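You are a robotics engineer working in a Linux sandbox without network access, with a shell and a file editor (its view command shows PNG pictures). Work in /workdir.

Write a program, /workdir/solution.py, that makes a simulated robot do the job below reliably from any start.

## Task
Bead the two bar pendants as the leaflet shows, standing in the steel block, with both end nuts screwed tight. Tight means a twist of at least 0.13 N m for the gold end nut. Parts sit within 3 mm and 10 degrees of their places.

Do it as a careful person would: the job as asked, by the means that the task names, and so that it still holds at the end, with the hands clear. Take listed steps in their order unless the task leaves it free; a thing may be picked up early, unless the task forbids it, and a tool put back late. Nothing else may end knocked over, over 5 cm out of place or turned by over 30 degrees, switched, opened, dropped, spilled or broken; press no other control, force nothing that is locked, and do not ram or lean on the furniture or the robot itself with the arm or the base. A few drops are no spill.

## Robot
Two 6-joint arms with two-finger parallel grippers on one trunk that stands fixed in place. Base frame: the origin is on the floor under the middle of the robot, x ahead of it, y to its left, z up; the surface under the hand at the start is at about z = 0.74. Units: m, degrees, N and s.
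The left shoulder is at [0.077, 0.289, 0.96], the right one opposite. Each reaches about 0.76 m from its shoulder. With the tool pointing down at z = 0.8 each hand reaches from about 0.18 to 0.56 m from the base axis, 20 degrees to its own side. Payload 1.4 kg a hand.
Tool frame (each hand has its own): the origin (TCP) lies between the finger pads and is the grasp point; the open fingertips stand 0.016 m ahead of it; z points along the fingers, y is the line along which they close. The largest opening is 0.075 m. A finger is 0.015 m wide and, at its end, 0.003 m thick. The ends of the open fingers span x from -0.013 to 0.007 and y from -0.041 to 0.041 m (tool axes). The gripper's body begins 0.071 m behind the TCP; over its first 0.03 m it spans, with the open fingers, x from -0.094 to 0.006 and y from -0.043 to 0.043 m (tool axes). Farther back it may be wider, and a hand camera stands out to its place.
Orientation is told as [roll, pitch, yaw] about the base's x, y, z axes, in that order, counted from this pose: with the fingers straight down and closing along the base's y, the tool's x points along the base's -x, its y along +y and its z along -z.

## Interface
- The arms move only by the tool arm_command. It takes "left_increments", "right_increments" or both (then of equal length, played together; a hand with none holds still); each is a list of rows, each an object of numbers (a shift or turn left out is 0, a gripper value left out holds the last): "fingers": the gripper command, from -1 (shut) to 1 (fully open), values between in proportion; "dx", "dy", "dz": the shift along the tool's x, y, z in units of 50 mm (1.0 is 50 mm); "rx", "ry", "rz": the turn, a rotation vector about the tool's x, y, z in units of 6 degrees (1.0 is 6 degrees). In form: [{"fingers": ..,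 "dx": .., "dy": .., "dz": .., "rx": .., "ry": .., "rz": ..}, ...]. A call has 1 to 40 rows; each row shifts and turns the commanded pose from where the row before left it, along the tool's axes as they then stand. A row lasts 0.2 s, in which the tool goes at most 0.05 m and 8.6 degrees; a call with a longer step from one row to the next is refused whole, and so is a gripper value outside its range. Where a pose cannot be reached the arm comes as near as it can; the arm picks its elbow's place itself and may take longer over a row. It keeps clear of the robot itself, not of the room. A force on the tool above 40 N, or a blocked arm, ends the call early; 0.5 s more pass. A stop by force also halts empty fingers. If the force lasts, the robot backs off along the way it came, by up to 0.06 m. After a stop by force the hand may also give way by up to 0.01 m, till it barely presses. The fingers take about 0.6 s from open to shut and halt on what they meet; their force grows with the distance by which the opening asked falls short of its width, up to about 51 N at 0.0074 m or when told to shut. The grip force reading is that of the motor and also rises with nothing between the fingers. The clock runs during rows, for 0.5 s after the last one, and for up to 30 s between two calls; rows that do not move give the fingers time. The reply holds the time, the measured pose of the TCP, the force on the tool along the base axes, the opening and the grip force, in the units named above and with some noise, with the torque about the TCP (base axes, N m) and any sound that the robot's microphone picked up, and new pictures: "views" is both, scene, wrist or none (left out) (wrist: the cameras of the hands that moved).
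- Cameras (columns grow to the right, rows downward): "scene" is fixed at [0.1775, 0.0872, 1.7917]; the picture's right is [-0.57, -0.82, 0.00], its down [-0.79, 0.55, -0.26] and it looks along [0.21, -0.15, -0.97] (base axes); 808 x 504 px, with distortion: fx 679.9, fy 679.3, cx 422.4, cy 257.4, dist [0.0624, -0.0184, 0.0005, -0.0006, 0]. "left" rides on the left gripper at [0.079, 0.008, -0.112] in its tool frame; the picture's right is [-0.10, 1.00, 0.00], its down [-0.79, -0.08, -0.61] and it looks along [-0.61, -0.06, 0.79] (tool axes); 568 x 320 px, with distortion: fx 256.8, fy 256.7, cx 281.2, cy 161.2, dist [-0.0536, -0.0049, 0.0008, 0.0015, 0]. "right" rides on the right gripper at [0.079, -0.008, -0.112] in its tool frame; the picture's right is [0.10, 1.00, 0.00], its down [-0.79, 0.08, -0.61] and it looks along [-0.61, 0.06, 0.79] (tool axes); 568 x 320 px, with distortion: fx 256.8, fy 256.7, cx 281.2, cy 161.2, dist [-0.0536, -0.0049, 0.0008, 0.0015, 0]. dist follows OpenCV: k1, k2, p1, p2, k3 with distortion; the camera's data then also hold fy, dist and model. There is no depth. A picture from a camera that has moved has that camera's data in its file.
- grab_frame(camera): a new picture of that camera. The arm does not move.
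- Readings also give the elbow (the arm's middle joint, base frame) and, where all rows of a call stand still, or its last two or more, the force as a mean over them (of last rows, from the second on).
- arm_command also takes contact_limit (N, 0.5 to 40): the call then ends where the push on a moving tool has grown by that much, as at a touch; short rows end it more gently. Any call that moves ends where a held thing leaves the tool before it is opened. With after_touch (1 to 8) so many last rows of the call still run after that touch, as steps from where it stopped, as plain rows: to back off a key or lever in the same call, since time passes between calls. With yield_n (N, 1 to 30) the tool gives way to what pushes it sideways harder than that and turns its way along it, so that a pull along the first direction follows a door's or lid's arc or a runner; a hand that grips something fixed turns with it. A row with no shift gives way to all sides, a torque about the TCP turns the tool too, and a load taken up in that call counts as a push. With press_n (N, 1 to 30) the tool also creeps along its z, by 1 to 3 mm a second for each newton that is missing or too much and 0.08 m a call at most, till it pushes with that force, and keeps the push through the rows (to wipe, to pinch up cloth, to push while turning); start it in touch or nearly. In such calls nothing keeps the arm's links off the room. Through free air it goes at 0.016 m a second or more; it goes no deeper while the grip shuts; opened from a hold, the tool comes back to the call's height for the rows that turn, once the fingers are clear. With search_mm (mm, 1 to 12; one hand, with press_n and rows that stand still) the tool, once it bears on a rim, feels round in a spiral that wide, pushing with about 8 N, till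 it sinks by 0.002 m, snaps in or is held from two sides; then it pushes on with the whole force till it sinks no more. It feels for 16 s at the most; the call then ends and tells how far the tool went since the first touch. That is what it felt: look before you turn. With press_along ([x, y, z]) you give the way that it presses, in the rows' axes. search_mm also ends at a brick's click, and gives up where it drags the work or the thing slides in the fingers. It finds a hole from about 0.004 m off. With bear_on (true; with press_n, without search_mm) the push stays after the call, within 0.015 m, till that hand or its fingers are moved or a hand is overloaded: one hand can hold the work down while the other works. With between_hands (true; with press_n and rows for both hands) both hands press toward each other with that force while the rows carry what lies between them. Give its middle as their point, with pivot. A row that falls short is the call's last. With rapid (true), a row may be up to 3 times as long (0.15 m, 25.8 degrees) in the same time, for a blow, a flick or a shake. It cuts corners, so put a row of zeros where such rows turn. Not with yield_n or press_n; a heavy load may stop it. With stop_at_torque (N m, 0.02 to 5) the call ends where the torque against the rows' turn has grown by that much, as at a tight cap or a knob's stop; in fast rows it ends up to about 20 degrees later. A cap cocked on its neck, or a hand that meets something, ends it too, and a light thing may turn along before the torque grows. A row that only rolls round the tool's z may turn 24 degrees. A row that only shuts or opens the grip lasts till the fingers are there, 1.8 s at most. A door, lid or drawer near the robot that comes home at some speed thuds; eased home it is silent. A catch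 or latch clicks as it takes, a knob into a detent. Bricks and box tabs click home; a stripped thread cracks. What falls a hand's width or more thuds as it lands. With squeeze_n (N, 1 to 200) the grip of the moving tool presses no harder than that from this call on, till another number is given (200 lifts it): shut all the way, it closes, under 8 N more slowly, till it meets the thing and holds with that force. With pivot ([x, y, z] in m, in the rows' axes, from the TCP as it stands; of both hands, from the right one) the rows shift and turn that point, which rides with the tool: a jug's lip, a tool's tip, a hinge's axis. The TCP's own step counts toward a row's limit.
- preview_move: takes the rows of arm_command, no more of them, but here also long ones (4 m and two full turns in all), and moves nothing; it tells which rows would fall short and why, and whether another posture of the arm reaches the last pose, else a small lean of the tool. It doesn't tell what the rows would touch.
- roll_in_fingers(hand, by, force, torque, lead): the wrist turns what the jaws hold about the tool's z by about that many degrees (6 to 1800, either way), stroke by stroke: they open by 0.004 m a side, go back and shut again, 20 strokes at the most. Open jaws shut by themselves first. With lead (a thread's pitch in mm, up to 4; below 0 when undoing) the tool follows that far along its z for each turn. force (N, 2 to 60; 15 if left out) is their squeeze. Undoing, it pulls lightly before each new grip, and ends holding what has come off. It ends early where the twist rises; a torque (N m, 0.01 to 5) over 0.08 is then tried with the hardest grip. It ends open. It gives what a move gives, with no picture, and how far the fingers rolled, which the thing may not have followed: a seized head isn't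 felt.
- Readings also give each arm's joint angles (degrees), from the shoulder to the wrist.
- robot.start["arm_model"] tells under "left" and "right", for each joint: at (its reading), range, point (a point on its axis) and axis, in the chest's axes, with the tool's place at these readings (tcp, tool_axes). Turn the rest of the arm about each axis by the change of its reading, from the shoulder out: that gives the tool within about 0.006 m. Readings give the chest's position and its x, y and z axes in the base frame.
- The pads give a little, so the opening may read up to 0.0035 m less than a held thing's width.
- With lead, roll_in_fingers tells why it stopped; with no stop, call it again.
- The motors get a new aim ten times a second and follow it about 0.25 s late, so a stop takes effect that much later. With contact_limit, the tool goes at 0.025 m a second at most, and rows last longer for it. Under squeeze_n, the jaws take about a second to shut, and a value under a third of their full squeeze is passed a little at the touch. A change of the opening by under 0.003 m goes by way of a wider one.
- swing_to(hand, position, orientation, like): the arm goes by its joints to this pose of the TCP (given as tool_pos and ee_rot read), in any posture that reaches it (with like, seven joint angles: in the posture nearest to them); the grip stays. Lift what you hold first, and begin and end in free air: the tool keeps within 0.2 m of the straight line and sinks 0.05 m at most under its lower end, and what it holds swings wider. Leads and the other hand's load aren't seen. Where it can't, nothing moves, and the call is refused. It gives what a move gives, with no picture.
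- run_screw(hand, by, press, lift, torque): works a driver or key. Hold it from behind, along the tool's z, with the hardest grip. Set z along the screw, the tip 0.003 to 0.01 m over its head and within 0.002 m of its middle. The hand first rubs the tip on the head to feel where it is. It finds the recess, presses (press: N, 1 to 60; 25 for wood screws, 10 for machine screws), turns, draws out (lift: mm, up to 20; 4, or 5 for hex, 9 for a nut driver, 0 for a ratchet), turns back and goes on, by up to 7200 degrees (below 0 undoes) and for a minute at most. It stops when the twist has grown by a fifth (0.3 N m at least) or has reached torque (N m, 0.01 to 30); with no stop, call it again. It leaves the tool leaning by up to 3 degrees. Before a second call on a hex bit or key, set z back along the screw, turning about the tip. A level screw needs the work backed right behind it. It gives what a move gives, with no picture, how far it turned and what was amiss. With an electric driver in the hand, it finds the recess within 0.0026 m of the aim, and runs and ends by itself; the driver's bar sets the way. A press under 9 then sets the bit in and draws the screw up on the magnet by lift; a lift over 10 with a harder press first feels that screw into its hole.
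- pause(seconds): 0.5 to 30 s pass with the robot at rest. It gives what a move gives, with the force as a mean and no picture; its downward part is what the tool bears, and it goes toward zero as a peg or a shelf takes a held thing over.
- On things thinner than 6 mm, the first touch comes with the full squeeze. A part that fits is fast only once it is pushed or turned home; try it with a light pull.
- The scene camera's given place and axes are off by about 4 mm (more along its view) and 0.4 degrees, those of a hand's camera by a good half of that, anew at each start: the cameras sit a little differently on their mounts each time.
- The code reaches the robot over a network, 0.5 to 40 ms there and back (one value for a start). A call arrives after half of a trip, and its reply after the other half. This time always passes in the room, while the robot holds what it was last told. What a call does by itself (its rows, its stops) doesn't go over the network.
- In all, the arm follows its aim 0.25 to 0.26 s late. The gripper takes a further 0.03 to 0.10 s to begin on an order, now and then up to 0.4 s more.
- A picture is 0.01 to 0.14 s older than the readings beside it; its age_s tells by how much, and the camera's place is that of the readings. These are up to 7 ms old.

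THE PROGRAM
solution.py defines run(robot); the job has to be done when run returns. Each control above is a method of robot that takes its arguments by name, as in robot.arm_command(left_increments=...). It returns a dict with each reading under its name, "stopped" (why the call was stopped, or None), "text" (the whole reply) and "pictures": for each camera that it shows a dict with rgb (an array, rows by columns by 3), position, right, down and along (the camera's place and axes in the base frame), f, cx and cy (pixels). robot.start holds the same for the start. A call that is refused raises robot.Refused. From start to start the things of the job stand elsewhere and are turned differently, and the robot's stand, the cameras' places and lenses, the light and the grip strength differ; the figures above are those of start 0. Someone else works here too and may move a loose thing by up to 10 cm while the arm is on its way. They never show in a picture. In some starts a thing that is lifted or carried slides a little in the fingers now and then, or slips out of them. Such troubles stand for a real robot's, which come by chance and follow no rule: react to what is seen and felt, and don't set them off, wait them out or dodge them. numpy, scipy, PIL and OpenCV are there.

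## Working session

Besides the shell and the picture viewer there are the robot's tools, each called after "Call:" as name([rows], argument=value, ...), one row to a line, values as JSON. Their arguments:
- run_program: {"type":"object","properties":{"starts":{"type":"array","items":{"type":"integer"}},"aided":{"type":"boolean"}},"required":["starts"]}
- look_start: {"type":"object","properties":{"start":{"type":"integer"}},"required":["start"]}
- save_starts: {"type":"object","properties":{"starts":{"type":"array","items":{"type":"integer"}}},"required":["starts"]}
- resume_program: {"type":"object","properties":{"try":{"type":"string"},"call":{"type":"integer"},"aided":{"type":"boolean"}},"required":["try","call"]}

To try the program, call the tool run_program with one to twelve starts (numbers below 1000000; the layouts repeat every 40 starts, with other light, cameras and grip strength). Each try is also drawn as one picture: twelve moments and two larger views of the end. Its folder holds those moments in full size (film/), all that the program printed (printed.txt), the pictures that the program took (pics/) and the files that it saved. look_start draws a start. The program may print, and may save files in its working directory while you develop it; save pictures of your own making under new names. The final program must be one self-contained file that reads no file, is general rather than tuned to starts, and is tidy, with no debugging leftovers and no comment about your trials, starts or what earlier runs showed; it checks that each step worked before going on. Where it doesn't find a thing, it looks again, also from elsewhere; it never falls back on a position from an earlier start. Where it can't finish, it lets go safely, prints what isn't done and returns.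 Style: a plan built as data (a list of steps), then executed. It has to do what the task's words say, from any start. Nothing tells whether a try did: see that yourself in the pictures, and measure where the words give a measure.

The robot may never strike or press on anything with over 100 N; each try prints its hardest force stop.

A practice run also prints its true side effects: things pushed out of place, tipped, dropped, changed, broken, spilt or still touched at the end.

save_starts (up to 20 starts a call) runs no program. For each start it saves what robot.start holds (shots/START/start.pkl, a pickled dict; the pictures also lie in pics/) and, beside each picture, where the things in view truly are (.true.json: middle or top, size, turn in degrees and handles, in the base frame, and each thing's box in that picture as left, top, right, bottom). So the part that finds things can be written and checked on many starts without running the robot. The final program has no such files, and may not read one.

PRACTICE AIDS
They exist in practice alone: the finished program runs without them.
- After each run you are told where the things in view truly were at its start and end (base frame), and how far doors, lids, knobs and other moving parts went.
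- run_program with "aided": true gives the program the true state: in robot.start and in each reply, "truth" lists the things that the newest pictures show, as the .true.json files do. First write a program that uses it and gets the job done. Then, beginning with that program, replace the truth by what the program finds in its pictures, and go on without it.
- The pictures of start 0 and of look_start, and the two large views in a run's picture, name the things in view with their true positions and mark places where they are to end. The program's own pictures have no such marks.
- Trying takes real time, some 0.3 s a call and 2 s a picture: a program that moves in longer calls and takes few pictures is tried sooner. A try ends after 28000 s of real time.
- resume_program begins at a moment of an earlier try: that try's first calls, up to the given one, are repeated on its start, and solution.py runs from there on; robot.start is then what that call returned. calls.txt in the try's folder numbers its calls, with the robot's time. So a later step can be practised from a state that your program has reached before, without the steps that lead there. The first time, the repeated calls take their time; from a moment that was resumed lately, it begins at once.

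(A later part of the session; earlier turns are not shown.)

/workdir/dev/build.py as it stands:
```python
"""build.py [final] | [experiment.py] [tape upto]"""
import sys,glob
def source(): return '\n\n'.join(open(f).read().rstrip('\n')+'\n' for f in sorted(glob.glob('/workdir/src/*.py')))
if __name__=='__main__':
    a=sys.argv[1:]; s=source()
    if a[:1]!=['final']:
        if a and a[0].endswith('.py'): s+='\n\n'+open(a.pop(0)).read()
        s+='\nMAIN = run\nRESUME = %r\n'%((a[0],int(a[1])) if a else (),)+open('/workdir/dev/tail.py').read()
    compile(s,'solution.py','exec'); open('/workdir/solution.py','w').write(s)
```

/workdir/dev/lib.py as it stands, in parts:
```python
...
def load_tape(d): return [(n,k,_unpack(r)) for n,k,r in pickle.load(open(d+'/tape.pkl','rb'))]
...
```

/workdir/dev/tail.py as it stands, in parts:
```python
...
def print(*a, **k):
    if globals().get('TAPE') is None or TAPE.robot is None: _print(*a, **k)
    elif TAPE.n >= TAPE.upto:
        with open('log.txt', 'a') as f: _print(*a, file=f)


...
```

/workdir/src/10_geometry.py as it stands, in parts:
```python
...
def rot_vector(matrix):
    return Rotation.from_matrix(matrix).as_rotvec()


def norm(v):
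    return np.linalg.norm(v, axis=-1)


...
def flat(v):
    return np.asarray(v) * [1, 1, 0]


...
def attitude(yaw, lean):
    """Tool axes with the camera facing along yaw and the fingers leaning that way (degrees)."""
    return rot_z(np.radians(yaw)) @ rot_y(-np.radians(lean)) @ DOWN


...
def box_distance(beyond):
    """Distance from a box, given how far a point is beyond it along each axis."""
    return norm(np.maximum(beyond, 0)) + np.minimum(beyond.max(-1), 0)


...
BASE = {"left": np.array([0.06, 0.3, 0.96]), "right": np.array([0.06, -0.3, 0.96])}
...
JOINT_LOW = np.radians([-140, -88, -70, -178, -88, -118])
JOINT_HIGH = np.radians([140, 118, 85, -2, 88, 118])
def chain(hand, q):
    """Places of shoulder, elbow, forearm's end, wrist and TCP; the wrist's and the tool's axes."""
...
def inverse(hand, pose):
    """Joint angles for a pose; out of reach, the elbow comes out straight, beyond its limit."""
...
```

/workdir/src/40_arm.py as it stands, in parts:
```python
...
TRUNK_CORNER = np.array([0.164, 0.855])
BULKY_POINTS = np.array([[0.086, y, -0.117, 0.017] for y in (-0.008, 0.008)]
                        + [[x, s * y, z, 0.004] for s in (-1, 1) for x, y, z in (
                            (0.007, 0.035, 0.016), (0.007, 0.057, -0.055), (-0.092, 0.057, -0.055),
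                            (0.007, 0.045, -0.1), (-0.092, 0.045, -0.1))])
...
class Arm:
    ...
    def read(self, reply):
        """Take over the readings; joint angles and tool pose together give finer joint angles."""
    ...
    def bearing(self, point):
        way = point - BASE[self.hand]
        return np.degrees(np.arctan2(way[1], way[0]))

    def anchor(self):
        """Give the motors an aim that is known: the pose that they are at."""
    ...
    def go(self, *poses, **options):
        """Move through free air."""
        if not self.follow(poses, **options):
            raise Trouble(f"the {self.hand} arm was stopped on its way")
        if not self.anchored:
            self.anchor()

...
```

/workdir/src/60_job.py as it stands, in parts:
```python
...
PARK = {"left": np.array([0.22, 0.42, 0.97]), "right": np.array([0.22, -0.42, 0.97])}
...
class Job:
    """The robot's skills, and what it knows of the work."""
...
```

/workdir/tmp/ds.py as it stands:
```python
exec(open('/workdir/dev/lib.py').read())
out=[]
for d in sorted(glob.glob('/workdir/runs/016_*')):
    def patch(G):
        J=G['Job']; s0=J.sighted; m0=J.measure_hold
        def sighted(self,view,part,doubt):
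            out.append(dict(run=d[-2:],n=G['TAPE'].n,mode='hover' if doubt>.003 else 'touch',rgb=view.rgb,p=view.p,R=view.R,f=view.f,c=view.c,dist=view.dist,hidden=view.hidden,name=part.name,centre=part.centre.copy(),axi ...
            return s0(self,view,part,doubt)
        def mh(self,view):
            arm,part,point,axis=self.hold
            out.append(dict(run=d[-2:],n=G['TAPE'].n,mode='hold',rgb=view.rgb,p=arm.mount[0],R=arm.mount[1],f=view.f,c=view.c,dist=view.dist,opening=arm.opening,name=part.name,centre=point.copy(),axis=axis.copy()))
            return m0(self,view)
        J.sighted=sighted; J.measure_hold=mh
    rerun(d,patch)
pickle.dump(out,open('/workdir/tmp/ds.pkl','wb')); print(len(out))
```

Call:
run_program(starts=[87,91,94,95,96,100,103,105,107,108,111,117], aided=true)

```text
start 87: the program ran to its end; ended at 66 s after 21 calls; force stops 0; side effects: none; picture: runs/026_start87/film.png
truly, at the start (base frame, m): gold pendant bar middle [0.425, -0.27, 0.79], turned -90.0 degrees; red bead middle [0.444, -0.213, 0.756], turned -80.0 degrees; white bead middle [0.388, 0.08, 0.756], turned -134.0 degrees; black bead middle [0.452, -0.04, 0.756], turned -94.0 degrees; white bead middle [0.366, 0.248, 0.746], turned -107.0 degrees; gold pendant bar middle [0.425, -0.33, 0.79], turned -90.0 degrees; green bead middle [0.433, -0.008, 0.756], turned -165.0 degrees; blue bead middle [0.239, 0.04, 0.747], turned 67.0 degrees; yellow bead middle [0.517, 0.183, 0.746], turned -148.0 degrees; blue bead middle [0.463, 0.172, 0.756], turned -4.0 degrees; gold end nut middle [0.355, -0.21, 0.758], turned 138.0 degrees; gold end nut middle [0.402, -0.397, 0.758], turned -131.0 degrees; steel beading block middle [0.385, -0.1,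 0.763], turned -90.0 degrees; purple bead middle [0.32, 0.122, 0.756], turned -90.0 degrees; grey beading board middle [0.375, -0.1, 0.752], turned -90.0 degrees; pink bead middle [0.375, 0.17, 0.756], turned -90.0 degrees
truly, at the end (base frame, m): gold pendant bar middle [0.425, -0.27, 0.79], turned -90.0 degrees; red bead middle [0.444, -0.213, 0.756], turned -80.0 degrees; white bead middle [0.388, 0.08, 0.756], turned -134.0 degrees; black bead middle [0.452, -0.04, 0.756], turned -94.0 degrees; white bead middle [0.366, 0.248, 0.746], turned -107.0 degrees; gold pendant bar middle [0.425, -0.33, 0.79], turned -90.0 degrees; green bead middle [0.433, -0.008, 0.756], turned -165.0 degrees; blue bead middle [0.239, 0.04, 0.747], turned 67.0 degrees; blue bead middle [0.463, 0.172, 0.756], turned -4.0 degrees; gold end nut middle [0.355, -0.21, 0.758], turned 138.0 degrees; gold end nut middle [0.402, -0.397, 0.758], turned -131.0 degrees; purple bead middle [0.32, 0.122, 0.756], turned -90.0 degrees; pink bead middle [0.375, 0.17, 0.756], turned -90.0 degrees; steel beading block middle [0.385, -0.1, 0.763], turned -90.0 degrees; grey beading board middle [0.375, -0.1, 0.752], turned -90.0 degrees
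 self.go(*up, *across, *down, goal, step=0.042, turn=8.3, **options)
    ~~~~~~~^^^^^^^^^^^^^^^^^^^^^^^^^^^^^^^^^^^^^^^^^^^^^^^^^^^^^^^^^^^^
  File "solution.py", line 944, in go
    raise Trouble(f"the {self.hand} arm was stopped on its way")
<run_path>.Trouble: the left arm was stopped on its way

calls 21 pictures 12

start 91: the program ran to its end; ended at 72 s after 20 calls; force stops 0; side effects: none; picture: runs/026_start91/film.png
truly, at the start (base frame, m): gold pendant bar middle [0.475, -0.27, 0.79], turned -90.0 degrees; red bead middle [0.275, -0.03, 0.746], turned -136.0 degrees; white bead middle [0.508, 0.075, 0.756], turned 131.0 degrees; black bead middle [0.366, -0.095, 0.756], turned 32.0 degrees; white bead middle [0.512, 0.022, 0.756], turned 73.0 degrees; gold pendant bar middle [0.475, -0.33, 0.79], turned -90.0 degrees; green bead middle [0.523, 0.139, 0.756], turned -61.0 degrees; blue bead middle [0.346, -0.034, 0.756], turned -125.0 degrees; yellow bead middle [0.489, -0.109, 0.756], turned 88.0 degrees; blue bead middle [0.488, 0.267, 0.746], turned 139.0 degrees; gold end nut middle [0.41, -0.21, 0.758], turned 90.0 degrees; gold end nut middle [0.413, -0.43, 0.747], turned 146.0 degrees; purple bead middle [0.37, 0.122, 0.756], turned -90.0 degrees; steel beading block middle [0.435, -0.1, 0.763], turned -90.0 degrees; pink bead middle [0.425, 0.17, 0.756], turned -90.0 degrees; grey beading board middle [0.425, -0.1, 0.752], turned -90.0 degrees
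truly, at the end (base frame, m): gold pendant bar middle [0.475, -0.27, 0.79], turned -90.0 degrees; red bead middle [0.275, -0.03, 0.746], turned -136.0 degrees; white bead middle [0.508, 0.075, 0.756], turned 131.0 degrees; black bead middle [0.366, -0.095, 0.756], turned 32.0 degrees; white bead middle [0.512, 0.022, 0.756], turned 73.0 degrees; gold pendant bar middle [0.475, -0.33, 0.79], turned -90.0 degrees; blue bead middle [0.346, -0.034, 0.756], turned -125.0 degrees; yellow bead middle [0.489, -0.109, 0.756], turned 88.0 degrees; blue bead middle [0.488, 0.267, 0.746], turned 139.0 degrees; gold end nut middle [0.41, -0.21, 0.758], turned 90.0 degrees; gold end nut middle [0.413, -0.43, 0.747], turned 146.0 degrees; pink bead middle [0.425, 0.17, 0.756], turned -90.0 degrees; steel beading block middle [0.435, -0.1, 0.763], turned -90.0 degrees; grey beading board middle [0.425, -0.1, 0.752], turned -90.0 degrees; yellow polishing cloth middle [0.59, 0.427, 0.757]; purple bead middle [0.37, 0.122, 0.756], turned -90.0 degrees
calls 20 pictures 14

start 94: the program ran to its end; ended at 76 s after 21 calls; force stops 0; side effects: none; picture: runs/026_start94/film.png
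truly, at the start (base frame, m): gold pendant bar middle [0.425, -0.17, 0.79], turned -90.0 degrees; red bead middle [0.477, 0.173, 0.756], turned -163.0 degrees; white bead middle [0.348, 0.343, 0.747], turned -178.0 degrees; black bead middle [0.299, 0.267, 0.756], turned 38.0 degrees; white bead middle [0.475, 0.125, 0.756], turned -61.0 degrees; gold pendant bar middle [0.425, -0.23, 0.79], turned -90.0 degrees; green bead middle [0.439, 0.361, 0.746], turned 71.0 degrees; blue bead middle [0.223, 0.145, 0.746], turned 4.0 degrees; yellow bead middle [0.447, 0.089, 0.756], turned -34.0 degrees; blue bead middle [0.244, 0.048, 0.746], turned 51.0 degrees; gold end nut middle [0.475, -0.111, 0.758], turned 6.0 degrees; gold end nut middle [0.512, -0.22, 0.748], turned 58.0 degrees; pink bead middle [0.375, 0.27, 0.756], turned -90.0 degrees; purple bead middle [0.32, 0.222, 0.756], turned -90.0 degrees; teal display cloth middle [0.555, -0.535, 0.766]; steel beading block middle [0.385, 0.0, 0.763], turned -90.0 degrees
truly, at the end (base frame, m): gold pendant bar middle [0.425, -0.17, 0.79], turned -90.0 degrees; red bead middle [0.477, 0.173, 0.756], turned -163.0 degrees; white bead middle [0.348, 0.343, 0.747], turned -178.0 degrees; black bead middle [0.299, 0.267, 0.756], turned 38.0 degrees; white bead middle [0.475, 0.125, 0.756], turned -61.0 degrees; gold pendant bar middle [0.425, -0.23, 0.79], turned -90.0 degrees; green bead middle [0.439, 0.361, 0.746], turned 71.0 degrees; blue bead middle [0.223, 0.145, 0.746], turned 4.0 degrees; yellow bead middle [0.447, 0.089, 0.756], turned -34.0 degrees; blue bead middle [0.244, 0.048, 0.746], turned 51.0 degrees; gold end nut middle [0.475, -0.111, 0.758], turned 6.0 degrees; gold end nut middle [0.512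, -0.22, 0.748], turned 58.0 degrees; pink bead middle [0.375, 0.27, 0.756], turned -90.0 degrees; purple bead middle [0.32, 0.222, 0.756], turned -90.0 degrees; yellow polishing cloth middle [0.54, 0.527, 0.757]; teal display cloth middle [0.555, -0.535, 0.766]
calls 21 pictures 14

start 95: the program ran to its end; ended at 81 s after 32 calls; force stops 0; side effects: none; picture: runs/026_start95/film.png
truly, at the start (base frame, m): gold pendant bar middle [0.525, -0.22, 0.79], turned -90.0 degrees; red bead middle [0.333, 0.233, 0.746], turned 6.0 degrees; white bead middle [0.336, 0.038, 0.746], turned -143.0 degrees; black bead middle [0.453, 0.142, 0.756], turned -80.0 degrees; white bead middle [0.577, -0.074, 0.756], turned 108.0 degrees; gold pendant bar middle [0.525, -0.28, 0.79], turned -90.0 degrees; green bead middle [0.521, 0.053, 0.756], turned -26.0 degrees; blue bead middle [0.379, -0.002, 0.756], turned 33.0 degrees; yellow bead middle [0.52, 0.135, 0.756], turned 29.0 degrees; blue bead middle [0.598, 0.021, 0.746], turned -117.0 degrees; gold end nut middle [0.51, -0.144, 0.758], turned 93.0 degrees; gold end nut middle [0.597, -0.333, 0.746], turned 88.0 degrees; purple bead middle [0.42, 0.172, 0.756], turned -90.0 degrees; pink bead middle [0.475, 0.22, 0.756], turned -90.0 degrees; steel beading block middle [0.485, -0.05, 0.763], turned -90.0 degrees; grey beading board middle [0.475, -0.05, 0.752], turned -90.0 degrees
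truly, at the end (base frame, m): gold pendant bar middle [0.525, -0.22, 0.79], turned -90.0 degrees; red bead middle [0.333, 0.233, 0.746], turned 6.0 degrees; white bead middle [0.336, 0.038, 0.746], turned -143.0 degrees; black bead middle [0.453, 0.142, 0.756], turned -80.0 degrees; white bead middle [0.577, -0.074, 0.756], turned 108.0 degrees; gold pendant bar middle [0.525, -0.28, 0.79], turned -90.0 degrees; green bead middle [0.521, 0.053, 0.756], turned -26.0 degrees; blue bead middle [0.379, -0.002, 0.756], turned 33.0 degrees; yellow bead middle [0.52, 0.135, 0.756], turned 29.0 degrees; blue bead middle [0.598, 0.021, 0.746], turned -117.0 degrees; gold end nut middle [0.51, -0.144, 0.758], turned 93.0 degrees; gold end nut middle [0.597, -0.333, 0.746], turned 88.0 degrees; purple bead middle [0.42, 0.172, 0.756], turned -90.0 degrees; pink bead middle [0.475, 0.22, 0.756], turned -90.0 degrees
calls 32 pictures 14

start 96: the program ran to its end; ended at 72 s after 22 calls; force stops 0; side effects: none; picture: runs/026_start96/film.png
truly, at the start (base frame, m): gold pendant bar middle [0.375, -0.27, 0.79], turned -90.0 degrees; red bead middle [0.192, -0.049, 0.746], turned -145.0 degrees; white bead middle [0.243, -0.034, 0.756], turned 63.0 degrees; black bead middle [0.184, 0.148, 0.746], turned 86.0 degrees; white bead middle [0.278, -0.239, 0.756], turned -13.0 degrees; gold pendant bar middle [0.375, -0.33, 0.79], turned -90.0 degrees; green bead middle [0.411, 0.084, 0.756], turned 6.0 degrees; blue bead middle [0.498, 0.012, 0.746], turned -95.0 degrees; yellow bead middle [0.432, 0.05, 0.756], turned 2.0 degrees; blue bead middle [0.198, -0.189, 0.746], turned 81.0 degrees; gold end nut middle [0.346, -0.192, 0.758], turned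 -31.0 degrees; gold end nut middle [0.338, -0.418, 0.746], turned -180.0 degrees; purple bead middle [0.27, 0.122, 0.756], turned -90.0 degrees; steel beading block middle [0.335, -0.1, 0.763], turned -90.0 degrees; pink bead middle [0.325, 0.17, 0.756], turned -90.0 degrees; grey beading board middle [0.325, -0.1, 0.752], turned -90.0 degrees
truly, at the end (base frame, m): gold pendant bar middle [0.375, -0.27, 0.79], turned -90.0 degrees; white bead middle [0.243, -0.034, 0.756], turned 63.0 degrees; black bead middle [0.184, 0.148, 0.746], turned 86.0 degrees; white bead middle [0.278, -0.239, 0.756], turned -13.0 degrees; gold pendant bar middle [0.375, -0.33, 0.79], turned -90.0 degrees; green bead middle [0.411, 0.084, 0.756], turned 6.0 degrees; blue bead middle [0.498, 0.012, 0.746], turned -95.0 degrees; yellow bead middle [0.432, 0.05, 0.756], turned 2.0 degrees; blue bead middle [0.198, -0.189, 0.746], turned 81.0 degrees; gold end nut middle [0.346, -0.192, 0.758], turned -31.0 degrees; gold end nut middle [0.338, -0.418, 0.746], turned -180.0 degrees; yellow polishing cloth middle [0.49, 0.427, 0.757]; pink bead middle [0.325, 0.17, 0.756], turned -90.0 degrees; steel beading block middle [0.335, -0.1, 0.763], turned -90.0 degrees; grey beading board middle [0.325, -0.1, 0.752], turned -90.0 degrees; purple bead middle [0.27, 0.122, 0.756], turned -90.0 degrees
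calls 22 pictures 14

start 100: the program ran to its end; ended at 101 s after 32 calls; force stops 0; side effects: none; picture: runs/026_start100/film.png
truly, at the start (base frame, m): gold pendant bar middle [0.425, -0.12, 0.79], turned -90.0 degrees; red bead middle [0.317, -0.023, 0.756], turned -1.0 degrees; white bead middle [0.542, 0.116, 0.747], turned 88.0 degrees; black bead middle [0.222, 0.281, 0.746], turned 127.0 degrees; white bead middle [0.276, 0.294, 0.756], turned 31.0 degrees; gold pendant bar middle [0.425, -0.18, 0.79], turned -90.0 degrees; green bead middle [0.467, 0.26, 0.756], turned -147.0 degrees; blue bead middle [0.342, -0.086, 0.756], turned 129.0 degrees; yellow bead middle [0.211, -0.109, 0.746], turned -108.0 degrees; blue bead middle [0.244, -0.046, 0.746], turned -12.0 degrees; gold end nut middle [0.484, -0.097, 0.758], turned -22.0 degrees; gold end nut middle [0.424, -0.28, 0.747], turned -10.0 degrees; steel beading block middle [0.385, 0.05, 0.763], turned -90.0 degrees; purple bead middle [0.32, 0.272, 0.756], turned -90.0 degrees; grey beading board middle [0.375, 0.05, 0.752], turned -90.0 degrees; pink bead middle [0.375, 0.32, 0.756], turned -90.0 degrees
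truly, at the end (base frame, m): gold pendant bar middle [0.425, -0.12, 0.79], turned -90.0 degrees; red bead middle [0.317, -0.023, 0.756], turned -1.0 degrees; white bead middle [0.542, 0.116, 0.747], turned 88.0 degrees; black bead middle [0.222, 0.281, 0.746], turned 127.0 degrees; white bead middle [0.276, 0.294, 0.756], turned 31.0 degrees; gold pendant bar middle [0.425, -0.18, 0.79], turned -90.0 degrees; green bead middle [0.467, 0.26, 0.756], turned -147.0 degrees; blue bead middle [0.342, -0.086, 0.756], turned 129.0 degrees; yellow bead middle [0.211, -0.109, 0.746], turned -108.0 degrees; blue bead middle [0.244, -0.046, 0.746], turned -12.0 degrees; gold end nut middle [0.484, -0.097, 0.758], turned -22.0 degrees; gold end nut middle [0.424, -0.28, 0.747], turned -10.0 degrees; teal display cloth middle [0.555, -0.485, 0.766]; yellow polishing cloth middle [0.54, 0.577, 0.757]
calls 32 pictures 17

start 103: the program ran to its end; ended at 61 s after 23 calls; force stops 0; side effects: none; picture: runs/026_start103/film.png
truly, at the start (base frame, m): gold pendant bar middle [0.475, -0.32, 0.79], turned -90.0 degrees; red bead middle [0.462, -0.023, 0.756], turned 103.0 degrees; white bead middle [0.411, 0.244, 0.746], turned 92.0 degrees; black bead middle [0.467, 0.183, 0.746], turned 142.0 degrees; white bead middle [0.342, -0.311, 0.756], turned 12.0 degrees; gold pendant bar middle [0.475, -0.38, 0.79], turned -90.0 degrees; green bead middle [0.28, 0.17, 0.746], turned 40.0 degrees; blue bead middle [0.439, -0.271, 0.756], turned -95.0 degrees; yellow bead middle [0.447, 0.21, 0.746], turned 122.0 degrees; blue bead middle [0.569, 0.001, 0.746], turned -48.0 degrees; gold end nut middle [0.369, -0.364, 0.758], turned -23.0 degrees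; gold end nut middle [0.42, -0.449, 0.758], turned 117.0 degrees; purple bead middle [0.37, 0.072, 0.756], turned -90.0 degrees; steel beading block middle [0.435, -0.15, 0.763], turned -90.0 degrees; pink bead middle [0.425, 0.12, 0.756], turned -90.0 degrees; grey beading board middle [0.425, -0.15, 0.752], turned -90.0 degrees
truly, at the end (base frame, m): gold pendant bar middle [0.475, -0.32, 0.79], turned -90.0 degrees; red bead middle [0.462, -0.023, 0.756], turned 103.0 degrees; white bead middle [0.411, 0.244, 0.746], turned 92.0 degrees; black bead middle [0.467, 0.183, 0.746], turned 142.0 degrees; white bead middle [0.342, -0.311, 0.756], turned 12.0 degrees; gold pendant bar middle [0.475, -0.38, 0.79], turned -90.0 degrees; green bead middle [0.28, 0.17, 0.746], turned 40.0 degrees; blue bead middle [0.439, -0.271, 0.756], turned -95.0 degrees; yellow bead middle [0.447, 0.21, 0.746], turned 122.0 degrees; blue bead middle [0.569, 0.001, 0.746], turned -48.0 degrees; gold end nut middle [0.369, -0.364, 0.758], turned -23.0 degrees; gold end nut middle [0.42, -0.449, 0.758], turned 117.0 degrees; steel beading block middle [0.435, -0.15, 0.763], turned -90.0 degrees; grey beading board middle [0.425, -0.15, 0.752], turned -90.0 degrees; pink bead middle [0.425, 0.12, 0.756], turned -90.0 degrees; yellow polishing cloth middle [0.59, 0.377, 0.757]
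calls 23 pictures 11

start 105: the program ran to its end; ended at 80 s after 30 calls; force stops 0; side effects: none; picture: runs/026_start105/film.png
truly, at the start (base frame, m): gold pendant bar middle [0.475, -0.17, 0.79], turned -90.0 degrees; red bead middle [0.316, 0.185, 0.756], turned -174.0 degrees; white bead middle [0.598, -0.098, 0.746], turned -109.0 degrees; black bead middle [0.381, 0.01, 0.756], turned 103.0 degrees; white bead middle [0.593, 0.001, 0.746], turned 50.0 degrees; gold pendant bar middle [0.475, -0.23, 0.79], turned -90.0 degrees; green bead middle [0.418, 0.117, 0.756], turned 128.0 degrees; blue bead middle [0.571, 0.065, 0.746], turned 144.0 degrees; yellow bead middle [0.319, 0.063, 0.756], turned 42.0 degrees; blue bead middle [0.37, -0.028, 0.756], turned -74.0 degrees; gold end nut middle [0.47, -0.112, 0.758], turned -56.0 degrees; gold end nut middle [0.545, -0.291, 0.746], turned -73.0 degrees; purple bead middle [0.37, 0.222, 0.756], turned -90.0 degrees; steel beading block middle [0.435, 0.0, 0.763], turned -90.0 degrees; grey beading board middle [0.425, 0.0, 0.752], turned -90.0 degrees; pink bead middle [0.425, 0.27, 0.756], turned -90.0 degrees
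truly, at the end (base frame, m): gold pendant bar middle [0.475, -0.17, 0.79], turned -90.0 degrees; white bead middle [0.598, -0.098, 0.746], turned -109.0 degrees; gold pendant bar middle [0.475, -0.23, 0.79], turned -90.0 degrees; green bead middle [0.418, 0.117, 0.756], turned 128.0 degrees; gold end nut middle [0.47, -0.112, 0.758], turned -56.0 degrees; gold end nut middle [0.545, -0.291, 0.746], turned -73.0 degrees; purple bead middle [0.37, 0.222, 0.756], turned -90.0 degrees; pink bead middle [0.425, 0.27, 0.756], turned -90.0 degrees; yellow polishing cloth middle [0.59, 0.527, 0.757]; teal display cloth middle [0.605, -0.535, 0.766]
calls 30 pictures 14

start 107: the program ran to its end; ended at 99 s after 33 calls; force stops 0; side effects: none; picture: runs/026_start107/film.png
truly, at the start (base frame, m): gold pendant bar middle [0.425, -0.27, 0.79], turned -90.0 degrees; red bead middle [0.458, -0.162, 0.756], turned -100.0 degrees; white bead middle [0.281, -0.203, 0.756], turned -16.0 degrees; black bead middle [0.533, 0.14, 0.746], turned -102.0 degrees; white bead middle [0.456, 0.036, 0.756], turned -79.0 degrees; gold pendant bar middle [0.425, -0.33, 0.79], turned -90.0 degrees; green bead middle [0.235, -0.006, 0.746], turned -97.0 degrees; blue bead middle [0.236, 0.194, 0.747], turned -60.0 degrees; yellow bead middle [0.468, -0.033, 0.756], turned -130.0 degrees; blue bead middle [0.497, -0.103, 0.747], turned 95.0 degrees; gold end nut middle [0.387, -0.205, 0.758], turned 45.0 degrees; gold end nut middle [0.482, -0.398, 0.758], turned 150.0 degrees; purple bead middle [0.32, 0.122, 0.756], turned -90.0 degrees; pink bead middle [0.375, 0.17, 0.756], turned -90.0 degrees; steel beading block middle [0.385, -0.1, 0.763],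 turned -90.0 degrees; grey beading board middle [0.375, -0.1, 0.752], turned -90.0 degrees
truly, at the end (base frame, m): gold pendant bar middle [0.425, -0.27, 0.79], turned -90.0 degrees; red bead middle [0.458, -0.162, 0.756], turned -100.0 degrees; white bead middle [0.281, -0.203, 0.756], turned -16.0 degrees; black bead middle [0.533, 0.14, 0.746], turned -102.0 degrees; white bead middle [0.456, 0.036, 0.756], turned -79.0 degrees; gold pendant bar middle [0.425, -0.33, 0.79], turned -90.0 degrees; green bead middle [0.235, -0.006, 0.746], turned -97.0 degrees; blue bead middle [0.236, 0.194, 0.747], turned -60.0 degrees; yellow bead middle [0.468, -0.033, 0.756], turned -130.0 degrees; blue bead middle [0.497, -0.103, 0.747], turned 95.0 degrees; gold end nut middle [0.387, -0.205, 0.758], turned 45.0 degrees; gold end nut middle [0.482, -0.398, 0.758], turned 150.0 degrees; pink bead middle [0.375, 0.17, 0.756], turned -90.0 degrees; purple bead middle [0.32, 0.122, 0.756], turned -90.0 degrees; yellow polishing cloth middle [0.54, 0.427, 0.757]; steel beading block middle [0.385, -0.1, 0.763], turned -90.0 degrees
calls 33 pictures 17

start 108: the program ran to its end; ended at 80 s after 25 calls; force stops 0; side effects: none; picture: runs/026_start108/film.png
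truly, at the start (base frame, m): gold pendant bar middle [0.525, -0.17, 0.79], turned -90.0 degrees; red bead middle [0.403, 0.007, 0.756], turned 99.0 degrees; white bead middle [0.632, 0.143, 0.746], turned -41.0 degrees; black bead middle [0.375, 0.202, 0.756], turned -130.0 degrees; white bead middle [0.521, -0.119, 0.756], turned -63.0 degrees; gold pendant bar middle [0.525, -0.23, 0.79], turned -90.0 degrees; green bead middle [0.31, 0.241, 0.747], turned -99.0 degrees; blue bead middle [0.309, 0.107, 0.746], turned -167.0 degrees; yellow bead middle [0.424, -0.075, 0.756], turned -34.0 degrees; blue bead middle [0.544, 0.361, 0.746], turned 45.0 degrees; gold end nut middle [0.564, -0.08, 0.758], turned -93.0 degrees; gold end nut middle [0.442, -0.262, 0.758], turned -54.0 degrees; purple bead middle [0.42, 0.222, 0.756], turned -90.0 degrees; pink bead middle [0.475, 0.27, 0.756], turned -90.0 degrees; steel beading block middle [0.485, 0.0, 0.763], turned -90.0 degrees; grey beading board middle [0.475, 0.0, 0.752], turned -90.0 degrees
truly, at the end (base frame, m): gold pendant bar middle [0.525, -0.17, 0.79], turned -90.0 degrees; red bead middle [0.403, 0.007, 0.756], turned 99.0 degrees; white bead middle [0.632, 0.143, 0.746], turned -41.0 degrees; black bead middle [0.375, 0.202, 0.756], turned -130.0 degrees; white bead middle [0.521, -0.119, 0.756], turned -63.0 degrees; gold pendant bar middle [0.525, -0.23, 0.79], turned -90.0 degrees; green bead middle [0.31, 0.241, 0.747], turned -99.0 degrees; blue bead middle [0.309, 0.107, 0.746], turned -167.0 degrees; yellow bead middle [0.424, -0.075, 0.756], turned -34.0 degrees; blue bead middle [0.544, 0.361, 0.746], turned 45.0 degrees; gold end nut middle [0.564, -0.08, 0.758], turned -93.0 degrees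; gold end nut middle [0.442, -0.262, 0.758], turned -54.0 degrees; purple bead middle [0.42, 0.222, 0.756], turned -90.0 degrees; pink bead middle [0.475, 0.27, 0.756], turned -90.0 degrees
calls 25 pictures 14

start 111: the program ran to its end; ended at 79 s after 28 calls; force stops 0; side effects: none; picture: runs/026_start111/film.png
truly, at the start (base frame, m): gold pendant bar middle [0.475, -0.12, 0.79], turned -90.0 degrees; red bead middle [0.379, 0.079, 0.756], turned -112.0 degrees; white bead middle [0.521, -0.001, 0.756], turned -90.0 degrees; black bead middle [0.615, 0.275, 0.746], turned 77.0 degrees; white bead middle [0.559, 0.275, 0.746], turned -6.0 degrees; gold pendant bar middle [0.475, -0.18, 0.79], turned -90.0 degrees; green bead middle [0.497, 0.067, 0.756], turned 13.0 degrees; blue bead middle [0.415, 0.236, 0.756], turned 102.0 degrees; yellow bead middle [0.33, 0.341, 0.756], turned -91.0 degrees; blue bead middle [0.509, 0.187, 0.756], turned 77.0 degrees; gold end nut middle [0.55, -0.111, 0.746], turned -114.0 degrees; gold end nut middle [0.408, -0.209, 0.758], turned -141.0 degrees; purple bead middle [0.37, 0.272, 0.756], turned -90.0 degrees; pink bead middle [0.425, 0.32, 0.756], turned -90.0 degrees; steel beading block middle [0.435, 0.05, 0.763], turned -90.0 degrees; grey beading board middle [0.425, 0.05, 0.752], turned -90.0 degrees
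truly, at the end (base frame, m): gold pendant bar middle [0.475, -0.12, 0.79], turned -90.0 degrees; red bead middle [0.379, 0.079, 0.756], turned -112.0 degrees; white bead middle [0.521, -0.001, 0.756], turned -90.0 degrees; black bead middle [0.615, 0.275, 0.746], turned 77.0 degrees; white bead middle [0.559, 0.275, 0.746], turned -6.0 degrees; gold pendant bar middle [0.475, -0.18, 0.79], turned -90.0 degrees; green bead middle [0.497, 0.067, 0.756], turned 13.0 degrees; blue bead middle [0.415, 0.236, 0.756], turned 102.0 degrees; yellow bead middle [0.33, 0.341, 0.756], turned -91.0 degrees; blue bead middle [0.509, 0.187, 0.756], turned 77.0 degrees; gold end nut middle [0.55, -0.111, 0.746], turned -114.0 degrees; gold end nut middle [0.408, -0.209, 0.758], turned -141.0 degrees; purple bead middle [0.37, 0.272, 0.756], turned -90.0 degrees; pink bead middle [0.425, 0.32, 0.756], turned -90.0 degrees; teal display cloth middle [0.605, -0.485, 0.766]; yellow polishing cloth middle [0.59, 0.577, 0.757]
calls 28 pictures 14

start 117: the program ran to its end; ended at 75 s after 22 calls; force stops 0; side effects: none; picture: runs/026_start117/film.png
truly, at the start (base frame, m): gold pendant bar middle [0.425, -0.27, 0.79], turned -90.0 degrees; red bead middle [0.44, 0.187, 0.756], turned -115.0 degrees; white bead middle [0.527, -0.064, 0.746], turned -152.0 degrees; black bead middle [0.575, 0.129, 0.746], turned 29.0 degrees; white bead middle [0.471, 0.011, 0.756], turned -57.0 degrees; gold pendant bar middle [0.425, -0.33, 0.79], turned -90.0 degrees; green bead middle [0.239, -0.209, 0.746], turned 103.0 degrees; blue bead middle [0.453, -0.048, 0.756], turned -9.0 degrees; yellow bead middle [0.241, 0.224, 0.746], turned 166.0 degrees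; blue bead middle [0.255, -0.008, 0.746], turned 92.0 degrees; gold end nut middle [0.327, -0.219, 0.758], turned 171.0 degrees; gold end nut middle [0.412, -0.431, 0.747], turned -147.0 degrees; purple bead middle [0.32, 0.122, 0.756], turned -90.0 degrees; steel beading block middle [0.385, -0.1, 0.763], turned -90.0 degrees; pink bead middle [0.375, 0.17, 0.756], turned -90.0 degrees; grey beading board middle [0.375, -0.1, 0.752], turned -90.0 degrees
truly, at the end (base frame, m): gold pendant bar middle [0.425, -0.27, 0.79], turned -90.0 degrees; red bead middle [0.44, 0.187, 0.756], turned -115.0 degrees; black bead middle [0.575, 0.129, 0.746], turned 29.0 degrees; white bead middle [0.471, 0.011, 0.756], turned -57.0 degrees; gold pendant bar middle [0.425, -0.33, 0.79], turned -90.0 degrees; green bead middle [0.239, -0.209, 0.746], turned 103.0 degrees; blue bead middle [0.453, -0.048, 0.756], turned -9.0 degrees; yellow bead middle [0.241, 0.224, 0.746], turned 166.0 degrees; blue bead middle [0.255, -0.008, 0.746], turned 92.0 degrees; gold end nut middle [0.327, -0.219, 0.758], turned 171.0 degrees; gold end nut middle [0.412, -0.431, 0.747], turned -147.0 degrees; pink bead middle [0.375, 0.17, 0.756], turned -90.0 degrees; yellow polishing cloth middle [0.54, 0.427, 0.757]; purple bead middle [0.32, 0.122, 0.756], turned -90.0 degrees; steel beading block middle [0.385, -0.1, 0.763], turned -90.0 degrees; grey beading board middle [0.375, -0.1, 0.752], turned -90.0 degrees
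calls 22 pictures 14
```

```bash
cd /workdir; for d in runs/026*; do echo $d $(grep -c "look . True" $d/log.txt) $(grep -c "look . False" $d/log.txt) $(grep -c closeup $d/log.txt); grep board $d/log.txt | cut -c1-220; done
```

```text
runs/026_start100 16 0 7
5 13 board [ 0.38  0.03  0.    0.38  0.07  0.    0.38 -0.01  0.    0.38  0.01 -0.03  0.37 -0.2   0.  ] [0.95 0.83 0.   0.   0.  ]
16 53 board [0.38 0.03 0.  ] [0.38 0.05 0.  ]
runs/026_start103 10 0 1
5 13 board [ 0.41 -0.16  0.    0.41 -0.09  0.    0.41 -0.06  0.    0.42 -0.11 -0.13  0.42 -0.15 -0.1 ] [0.98 0.   0.   0.75 0.98]
22 56 board [ 0.41 -0.16  0.  ] [ 0.42 -0.15  0.  ]
runs/026_start105 13 0 4
5 13 board [ 0.42 -0.01  0.    0.42  0.03  0.    0.42  0.07  0.    0.41 -0.03 -0.03  0.42  0.02 -0.05] [0.96 0.85 0.77 0.96 0.83]
20 56 board [ 0.42 -0.01  0.  ] [0.42 0.   0.  ]
runs/026_start107 16 0 7
5 13 board [ 0.37 -0.1   0.    0.37 -0.05  0.    0.37 -0.14  0.    0.39 -0.11 -0.03  0.38 -0.15  0.05] [0.96 0.88 0.88 0.96 0.  ]
18 54 board [ 0.37 -0.1   0.  ] [ 0.38 -0.1   0.  ]
runs/026_start108 13 0 4
5 11 board [ 0.47 -0.    0.    0.47  0.05  0.    0.47 -0.04  0.    0.46  0.02  0.    0.46 -0.02  0.03] [0.97 0.83 0.97 0.91 0.97]
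20 56 board [ 0.47 -0.    0.  ] [0.47 0.   0.  ]
runs/026_start111 13 0 4
5 12 board [ 0.41  0.05  0.    0.41  0.09  0.    0.41  0.01  0.    0.44  0.07 -0.03  0.43  0.03  0.03] [0.89 0.8  0.97 0.96 0.97]
18 54 board [0.41 0.01 0.  ] [0.42 0.05 0.  ]
runs/026_start117 13 0 4
5 13 board [ 0.37 -0.11  0.    0.36 -0.14  0.    0.37 -0.06  0.    0.38 -0.16  0.03  0.38 -0.12  0.03] [0.95 0.95 0.89 0.   0.95]
18 55 board [ 0.37 -0.11  0.  ] [ 0.38 -0.1   0.  ]
runs/026_start87 10 0 3
5 14 board [ 0.36 -0.12  0.03  0.36 -0.09  0.03  0.36 -0.05  0.    0.36 -0.1  -0.03  0.36 -0.14  0.  ] [0.97 0.9  0.   0.97 0.97]
18 54 board [ 0.36 -0.12  0.03] [ 0.38 -0.1   0.  ]
runs/026_start91 12 1 4
5 13 board [ 0.4  -0.13  0.    0.4  -0.07  0.    0.4  -0.17  0.    0.41 -0.07 -0.1   0.42 -0.03 -0.1 ] [0.96 0.   0.   0.   0.  ]
16 53 board [ 0.4  -0.13  0.  ] [ 0.42 -0.1   0.  ]
runs/026_start94 13 0 4
5 12 board [ 0.37 -0.    0.    0.37  0.03  0.    0.37 -0.04  0.    0.37  0.03 -0.08  0.36 -0.   -0.05] [0.97 0.88 0.   0.97 0.97]
16 52 board [ 0.37 -0.    0.  ] [0.38 0.   0.  ]
runs/026_start95 13 0 4
5 13 board [ 0.48 -0.05  0.    0.48 -0.01  0.    0.48 -0.09  0.    0.48 -0.04  0.05  0.48 -0.08  0.08] [0.97 0.89 0.92 0.97 0.86]
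22 56 board [ 0.48 -0.05  0.  ] [ 0.47 -0.05  0.  ]
runs/026_start96 13 0 4
5 13 board [ 0.33 -0.08  0.    0.33 -0.12  0.    0.33 -0.04  0.    0.33 -0.13 -0.13  0.34 -0.09 -0.13] [0.87 0.97 0.78 0.   0.76]
18 53 board [ 0.33 -0.12  0.  ] [ 0.33 -0.1   0.  ]
```

```bash
cd /workdir; tail -25 runs/026_start87/log.txt | head -8 | cut -c1-200; python3 - <<'E'
exec(open('dev/lib.py').read())
T=load_tape('runs/026_start87')
for n,k,r in T[-3:]: print(n,{a:(len(b) if isinstance(b,list) and a.endswith('ments') else b) for a,b in k.items()}); print(r['text'][:900]); print()
E
```

```text
12 33 look l True 70/96
14 42 look r True 399/402
15 45 look r True 385/389
16 50 look r True 163/171
17 52 look r True 164/193
18 54 look r True 150/166
18 54 board [ 0.36 -0.12  0.03] [ 0.38 -0.1   0.  ]
18 54 ===== _closeups  
arm_command {'right_increments': 19, 'views': 'none'}
t: 59.2
left_tool_pos: [0.2482, 0.4451, 0.9695]
left_ee_rot: [-0.6, -11.7, 33.8]
left_force: [-0.2, -0.4, 0.3]
left_moment: [0.05, 0.0, 0.0]
left_opening: 0.0746
left_grip_force: 0.0
left_joint angles: [-37.9, -8.7, 0.0, 114.2, 62.9, 88.6, -4.0]
left_elbow: [0.0465, 0.2868, 1.2202]
right_tool_pos: [0.225, -0.4036, 0.9729]
right_ee_rot: [-1.8, -15.3, -35.6]
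right_force: [0.6, -1.0, 0.2]
right_moment: [0.0, -0.01, 0.02]
right_opening: 0.0742
right_grip_force: 0.0
right_joint angles: [-30.6, -21.7, 0.0, 123.0, 63.7, 93.1, 4.9]
right_elbow: [-0.0088, -0.2603, 1.2036]
right joints allow a turn about the tool's z of: [120.0, -130.0]
chest position: [-0.0002, 0.0001, 0.9599]
chest axes: [[1.0, 0.0, 0.0], [0.0, 1.0, 0.0], [0.0, 0.0, 1.0]]

arm_command {'left_increments': 30, 'views': 'wrist'}
t: 65.6
left_tool_pos: [0.2351, 0.0393, 0.8133]
left_ee_rot: [-1.0, -11.3, -112.5]
left_force: [-0.8, 1.1, 1.1]
left_moment: [0.02, 0.03, 0.03]
left_opening: 0.0494
left_grip_force: 0.1
left_joint angles: [57.4, 20.3, 0.0, 119.7, 34.3, 80.2, -54.7]
left_elbow: [0.1194, 0.2061, 1.2114]
left hand out of reach, approached as far as the arm can: row 29 (row 29: the arm would meet the robot's body; short by 0.012 m and 0.0 degrees)
right_tool_pos: [0.2249, -0.4034, 0.9727]
right_ee_rot: [-1.8, -15.3, -35.6]
right_force: [1.1, -0.9, 1.1]
right_moment: [0.03, 0.0, 0.03]
right_opening: 0.0742
right_grip_force: 0.0
right_joint angles: [-30.6, -21.7, 0.0, 123.0, 63.6, 93.1, 4.9]
right_elbow: [-0.0088, -0.2603, 1.2036]
left joints allow a turn about the tool's z of: [20.0, -180.0]
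chest position: [-0.0002, 0.0001, 0.9599]
chest axes: [[1.0, 0.0, 0.0], [0.0, 1.0, 0.0], [0.0, 0.0, 1.0]]

swing_to {'hand': 'left', 'position': [0.23509866526595838, 0.03929442643315927, 0.8132821797279306], 'orientation': [-0.983576058888283, -11.292889470779429, -112.49605819853599]}
t: 66.4
left_tool_pos: [0.2351, 0.0394, 0.8136]
left_ee_rot: [-1.0, -11.3, -112.5]
left_force: [-0.4, -0.6, -0.1]
left_moment: [0.02, -0.02, 0.02]
left_opening: 0.0494
left_grip_force: 0.0
left_joint angles: [57.4, 20.2, 0.0, 119.7, 34.4, 80.2, -54.7]
left_elbow: [0.1194, 0.2061, 1.2114]
right_tool_pos: [0.2249, -0.4034, 0.9726]
right_ee_rot: [-1.8, -15.3, -35.6]
right_force: [0.8, -0.8, -0.4]
right_moment: [0.05, 0.02, 0.04]
right_opening: 0.0742
right_grip_force: 0.0
right_joint angles: [-30.6, -21.7, 0.0, 123.0, 63.6, 93.1, 4.9]
right_elbow: [-0.0088, -0.2603, 1.2036]
chest position: [-0.0002, 0.0001, 0.9599]
chest axes: [[1.0, 0.0, 0.0], [0.0, 1.0, 0.0], [0.0, 0.0, 1.0]]
```

```bash
cd /workdir; cat dev/ds.py; python3 - <<'E'
import pickle
L=pickle.load(open('/workdir/dev/layouts.pkl','rb')); print(type(L), L[7] if 7 in L or isinstance(L,list) else None)
E
```

```text
"""ds.py out pattern...: collects the pictures that sighted / measure_hold / rod_tip were given"""
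exec(open('/workdir/dev/lib.py').read())
def mk(o):
    v=View(dict(rgb=o['rgb'],position=o['p'],right=o['R'][:,0],down=o['R'][:,1],along=o['R'][:,2],f=o['f'][0],fy=o['f'][1],cx=o['c'][0],cy=o['c'][1],dist=o['dist']))
    v.hidden=o['hidden'] if 'hidden' in o else cover(v,hand_hulls(o['opening']),1); return v
def collect(pats):
  out=[]
  for d in sorted(sum((glob.glob('/workdir/runs/'+p+'*') for p in pats),[])):
    def patch(G):
        J=G['Job']; s0=J.sighted; m0=J.measure_hold; r0=J.rod_tip
        def rec(mode,view,**k): out.append(dict(dict(run=d.split('start')[-1],n=G['TAPE'].n,mode=mode,rgb=view.rgb,p=view.p,R=view.R,f=view.f,c=view.c,dist=view.dist),**k))
        def sighted(self,view,part,span,*a):
            rec('hover' if span>.006 else 'touch',view,hidden=view.hidden,name=part.name,centre=part.centre.copy(),axis=part.axis.copy()); return s0(self,view,part,span,*a)
        def mh(self,view):
            arm,part,point,axis=self.hold
            rec('hold',view,p=arm.mount[0],R=arm.mount[1],opening=arm.opening,name=part.name,centre=point.copy(),axis=axis.copy()); return m0(self,view)
        def rt(self,view,side):
            rec('rod',view,hidden=view.hidden,name='tip',centre=self.fixtures.slot(side)+.064*UP,axis=UP); return r0(self,view,side)
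        J.sighted=sighted; J.measure_hold=mh; J.rod_tip=rt
    rerun(d,patch)
  return out
if __name__=='__main__' and len(sys.argv)>2:
    out=collect(sys.argv[2:]); pickle.dump(out,open('/workdir/tmp/'+sys.argv[1],'wb')); print(len(out))
<class 'list'> [{'name': 'gold pendant bar', 'centre': [0.425, -0.27, 0.79], 'size': [0.014, 0.014, 0.076], 'yaw': -90.0, 'tilt': 0, 'foot_top_z': [0.752, 0.828], 'box': [634, 292, 653, 307]}, {'name': 'red bead', 'centre': [0.444, -0.213, 0.756], 'size': [0.015, 0.015, 0.012], 'yaw': -80.0, 'tilt': 0, 'foot_top_z': [0.75, 0.762], 'box': [599, 272, 610, 283]}, {'name': 'white bead', 'centre': [0.388, 0.08, 0.756], 'size': [0.015, 0.015, 0.012], 'yaw': -134.0, 'tilt': 0, 'foot_top_z': [0.75, 0.762], 'box': [410, 236, 420, 246]}, {'name': 'black bead', 'centre': [0.452, -0.04, 0.756], 'size': [0.015, 0.015, 0.012], 'yaw': -94.0, 'tilt': 0, 'foot_top_z': [0.75, 0.762], 'box': [496, 228, 506, 238]}, {'name': 'white bead', 'centre': [0.366, 0.248, 0.746], 'size': [0.015, 0.015, 0.012], 'yaw': -107.0, 'tilt': 0, 'foot_top_z': [0.74, 0.752], 'box': [307, 211, 317, 221]}, {'name': 'gold pendant bar', 'centre': [0.425, -0.33, 0.79], 'size': [0.014, 0.014, 0.076], 'yaw': -90.0, 'tilt': 0, 'foot_top_z': [0.752, 0.828], 'box': [672, 311, 687, 322]}, {'name': 'green bead', 'centre': [0.433, -0.008, 0.756], 'size': [0.015, 0.015, 0.012], 'yaw': -165.0, 'tilt': 0, 'foot_top_z': [0.75, 0.762], 'box': [473, 231, 483, 241]}, {'name': 'blue bead', 'centre': [0.239, 0.04, 0.747], 'size': [0.015, 0.015, 0.012], 'yaw': 67.0, 'tilt': 129, 'foot_top_z': [0.736, 0.759], 'box': [397, 334, 407, 344]}, {'name': 'yellow bead', 'centre': [0.517, 0.183, 0.746], 'size': [0.015, 0.015, 0.012], 'yaw': -148.0, 'tilt': 0, 'foot_top_z': [0.74, 0.752], 'box': [383, 145, 392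, 155]}, {'name': 'blue bead', 'centre': [0.463, 0.172, 0.756], 'size': [0.015, 0.015, 0.012], 'yaw': -4.0, 'tilt': 0, 'foot_top_z': [0.75, 0.762], 'box': [375, 173, 384, 184]}, {'name': 'gold end nut', 'centre': [0.355, -0.21, 0.758], 'size': [0.013, 0.013, 0.016], 'yaw': 138.0, 'tilt': 0, 'foot_top_z': [0.75, 0.766], 'box': [579, 325, 589, 335]}, {'name': 'gold end nut', 'centre': [0.402, -0.397, 0.758], 'size': [0.013, 0.013, 0.016], 'yaw': -131.0, 'tilt': 0, 'foot_top_z': [0.75, 0.766], 'box': [709, 343, 721, 354]}, {'name': 'steel beading block', 'centre': [0.385, -0.1, 0.763], 'size': [0.13, 0.064, 0.026], 'yaw': -90.0, 'tilt': 0, 'foot_top_z': [0.75, 0.776], 'box': [475, 247, 572, 320]}, {'name': 'grey beading board', 'centre': [0.375, -0.1, 0.752], 'size': [0.62, 0.22, 0.024], 'yaw': -90.0, 'tilt': 0, 'foot_top_z': [0.74, 0.764], 'box': [307, 160, 729, 434]}, {'name': 'yellow polishing cloth', 'centre': [0.54, 0.427, 0.757], 'corners': [[0.617, 0.382, 0.741], [0.603, 0.512, 0.741], [0.442, 0.449, 0.741], [0.514, 0.367, 0.753]], 'top_z': 0.797, 'box': [214, 31, 303, 133]}, {'name': 'pink bead', 'centre': [0.375, 0.17, 0.756], 'size': [0.015, 0.015, 0.012], 'yaw': -90.0, 'tilt': 0, 'foot_top_z': [0.75, 0.762], 'box': [354, 222, 364, 233]}]
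```

```bash
cd /workdir; ls exp dev; grep -l preview exp/*; python3 - <<'E'
import pickle,glob
P=pickle.load(open('/workdir/runs/010_start2/prev.pkl','rb')); print(len(P)); print(P[0]); print(P[5])
E
grep -n -B12 -A12 preview_move runs/010_start2/solution.py | tail -50
```

```text
dev:
bias.py
build.py
ds.py
ed.py
fits.py
layouts.pkl
lib.py
poses.py
strip.py
tail.py

exp:
a1.py
aid.py
base.py
common.py
e1.py
e10.py
e11.py
e12.py
e13.py
e2.py
e3.py
e4.py
e5.py
e6.py
e7.py
e8.py
e9.py
kin.py
s1.py
t1.py
vis.py
exp/e7.py
260
(array([ 0.25917464, -0.2954301 ,  0.75684381]), array([[ 0.08384024,  0.99559459, -0.04197887],
       [ 0.89023721, -0.09376252, -0.44574241],
       [-0.44771478,  0.        , -0.89417642]]), 'every row is in reach')
(array([ 0.26638254, -0.22275793,  0.76107934]), array([[-0.41351047, -0.90495229,  0.10035156],
       [-0.87942605,  0.42551304,  0.2134209 ],
       [-0.23583663,  0.        , -0.97179272]]), 'every row is in reach')
717-def run(robot):
718-    import time,pickle
719-    cal=Calibration(np.zeros(3),np.zeros(3)); a=Arm(robot,'right',cal); l=Arm(robot,'left',cal)
720-    l.anchor(); l.go((np.array([.22,.5,.97]),attitude(50,5))); a.anchor()
721-    def row(A,Bp):
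722-        v=np.r_[(Bp[0]-A[0])@A[1]/.05,np.degrees(rot_vector(A[1].T@Bp[1]))/6]
723-        return dict(zip(("dx","dy","dz","rx","ry","rz"),v.tolist()))
724-    rng=np.random.default_rng(0); out=[]; t=time.time()
725-    while len(out)<260:
726-        p=np.array([rng.uniform(.17,.31),rng.uniform(-.46,.15),rng.uniform(.755,.8)]); R=attitude(a.bearing(p)+rng.uniform(-100,100),rng.uniform(-10,35))
727-        ps=[(p+[0,0,.2],R),(p,R)]
728-        if min(a.room(x) for x in ps)<3: continue
729:        r=robot.robot.preview_move(right_increments=[row(a.aim,ps[0]),row(*ps)])
730-        out.append((p,R,r['text']))
731-        if len(out)<5: print(r)
732-    print(time.time()-t); pickle.dump(out,open('prev.pkl','wb'))
733-
734-MAIN = run
735-RESUME = ()
736-
737-
738-# ================================================================ development harness
739-import pickle as _pickle, os as _os, traceback as _tb
740-np.set_printoptions(precision=2, suppress=True, linewidth=190)
741-
```

```bash
cd /workdir; cat > exp/p1.py <<'E'
def run(robot):
    import pickle
    job=Job(robot); job.calibration.x[:]=0
    for hand, arm in job.arms.items():
        arm.anchor(); arm.go((PARK[hand], attitude(arm.bearing(PARK[hand]), 12)))
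    def row(A,Bp):
        v=np.r_[(Bp[0]-A[0])@A[1]/.05,np.degrees(rot_vector(A[1].T@Bp[1]))/6]
        return dict(zip(("dx","dy","dz","rx","ry","rz"),v.tolist()))
    rng=np.random.default_rng(int(abs(robot.start['left_tool_pos'][0])*1e6)); out=[]
    hand='right'; a=job.arms[hand]
    while len(out)<450:
        p=np.array([rng.uniform(.15,.31),rng.uniform(-.5,.2),rng.choice([rng.uniform(.755,.8),rng.uniform(.8,.94)])]); R=attitude(a.bearing(p)+rng.uniform(-100,100),rng.uniform(-28,42))
        q=inverse(hand,(p,R)); pts,_,_=chain(hand,q)
        if min((q-JOINT_LOW).min(),(JOINT_HIGH-q).min())<np.radians(4) or norm(flat(pts[3]-BASE[hand]))<.2: continue
        b=p+BULKY_POINTS[:,:3]@R.T
        gap=(box_distance(b[:,::2]-TRUNK_CORNER)-BULKY_POINTS[:,3]).min()
        if gap<-.012 or (b[:,0]-BULKY_POINTS[:,3]).min()>.2: continue
        mid=(p+[.1,0,.06],R)
        r=robot.robot.preview_move(right_increments=[row(a.aim,mid),row(mid,(p,R))])
        out.append((p,R,r['text']))
        if len(out)==1: print({k:v for k,v in r.items()})
    pickle.dump(out,open('prev.pkl','wb'))
E
python3 dev/build.py exp/p1.py
```

```text
(no output)
```

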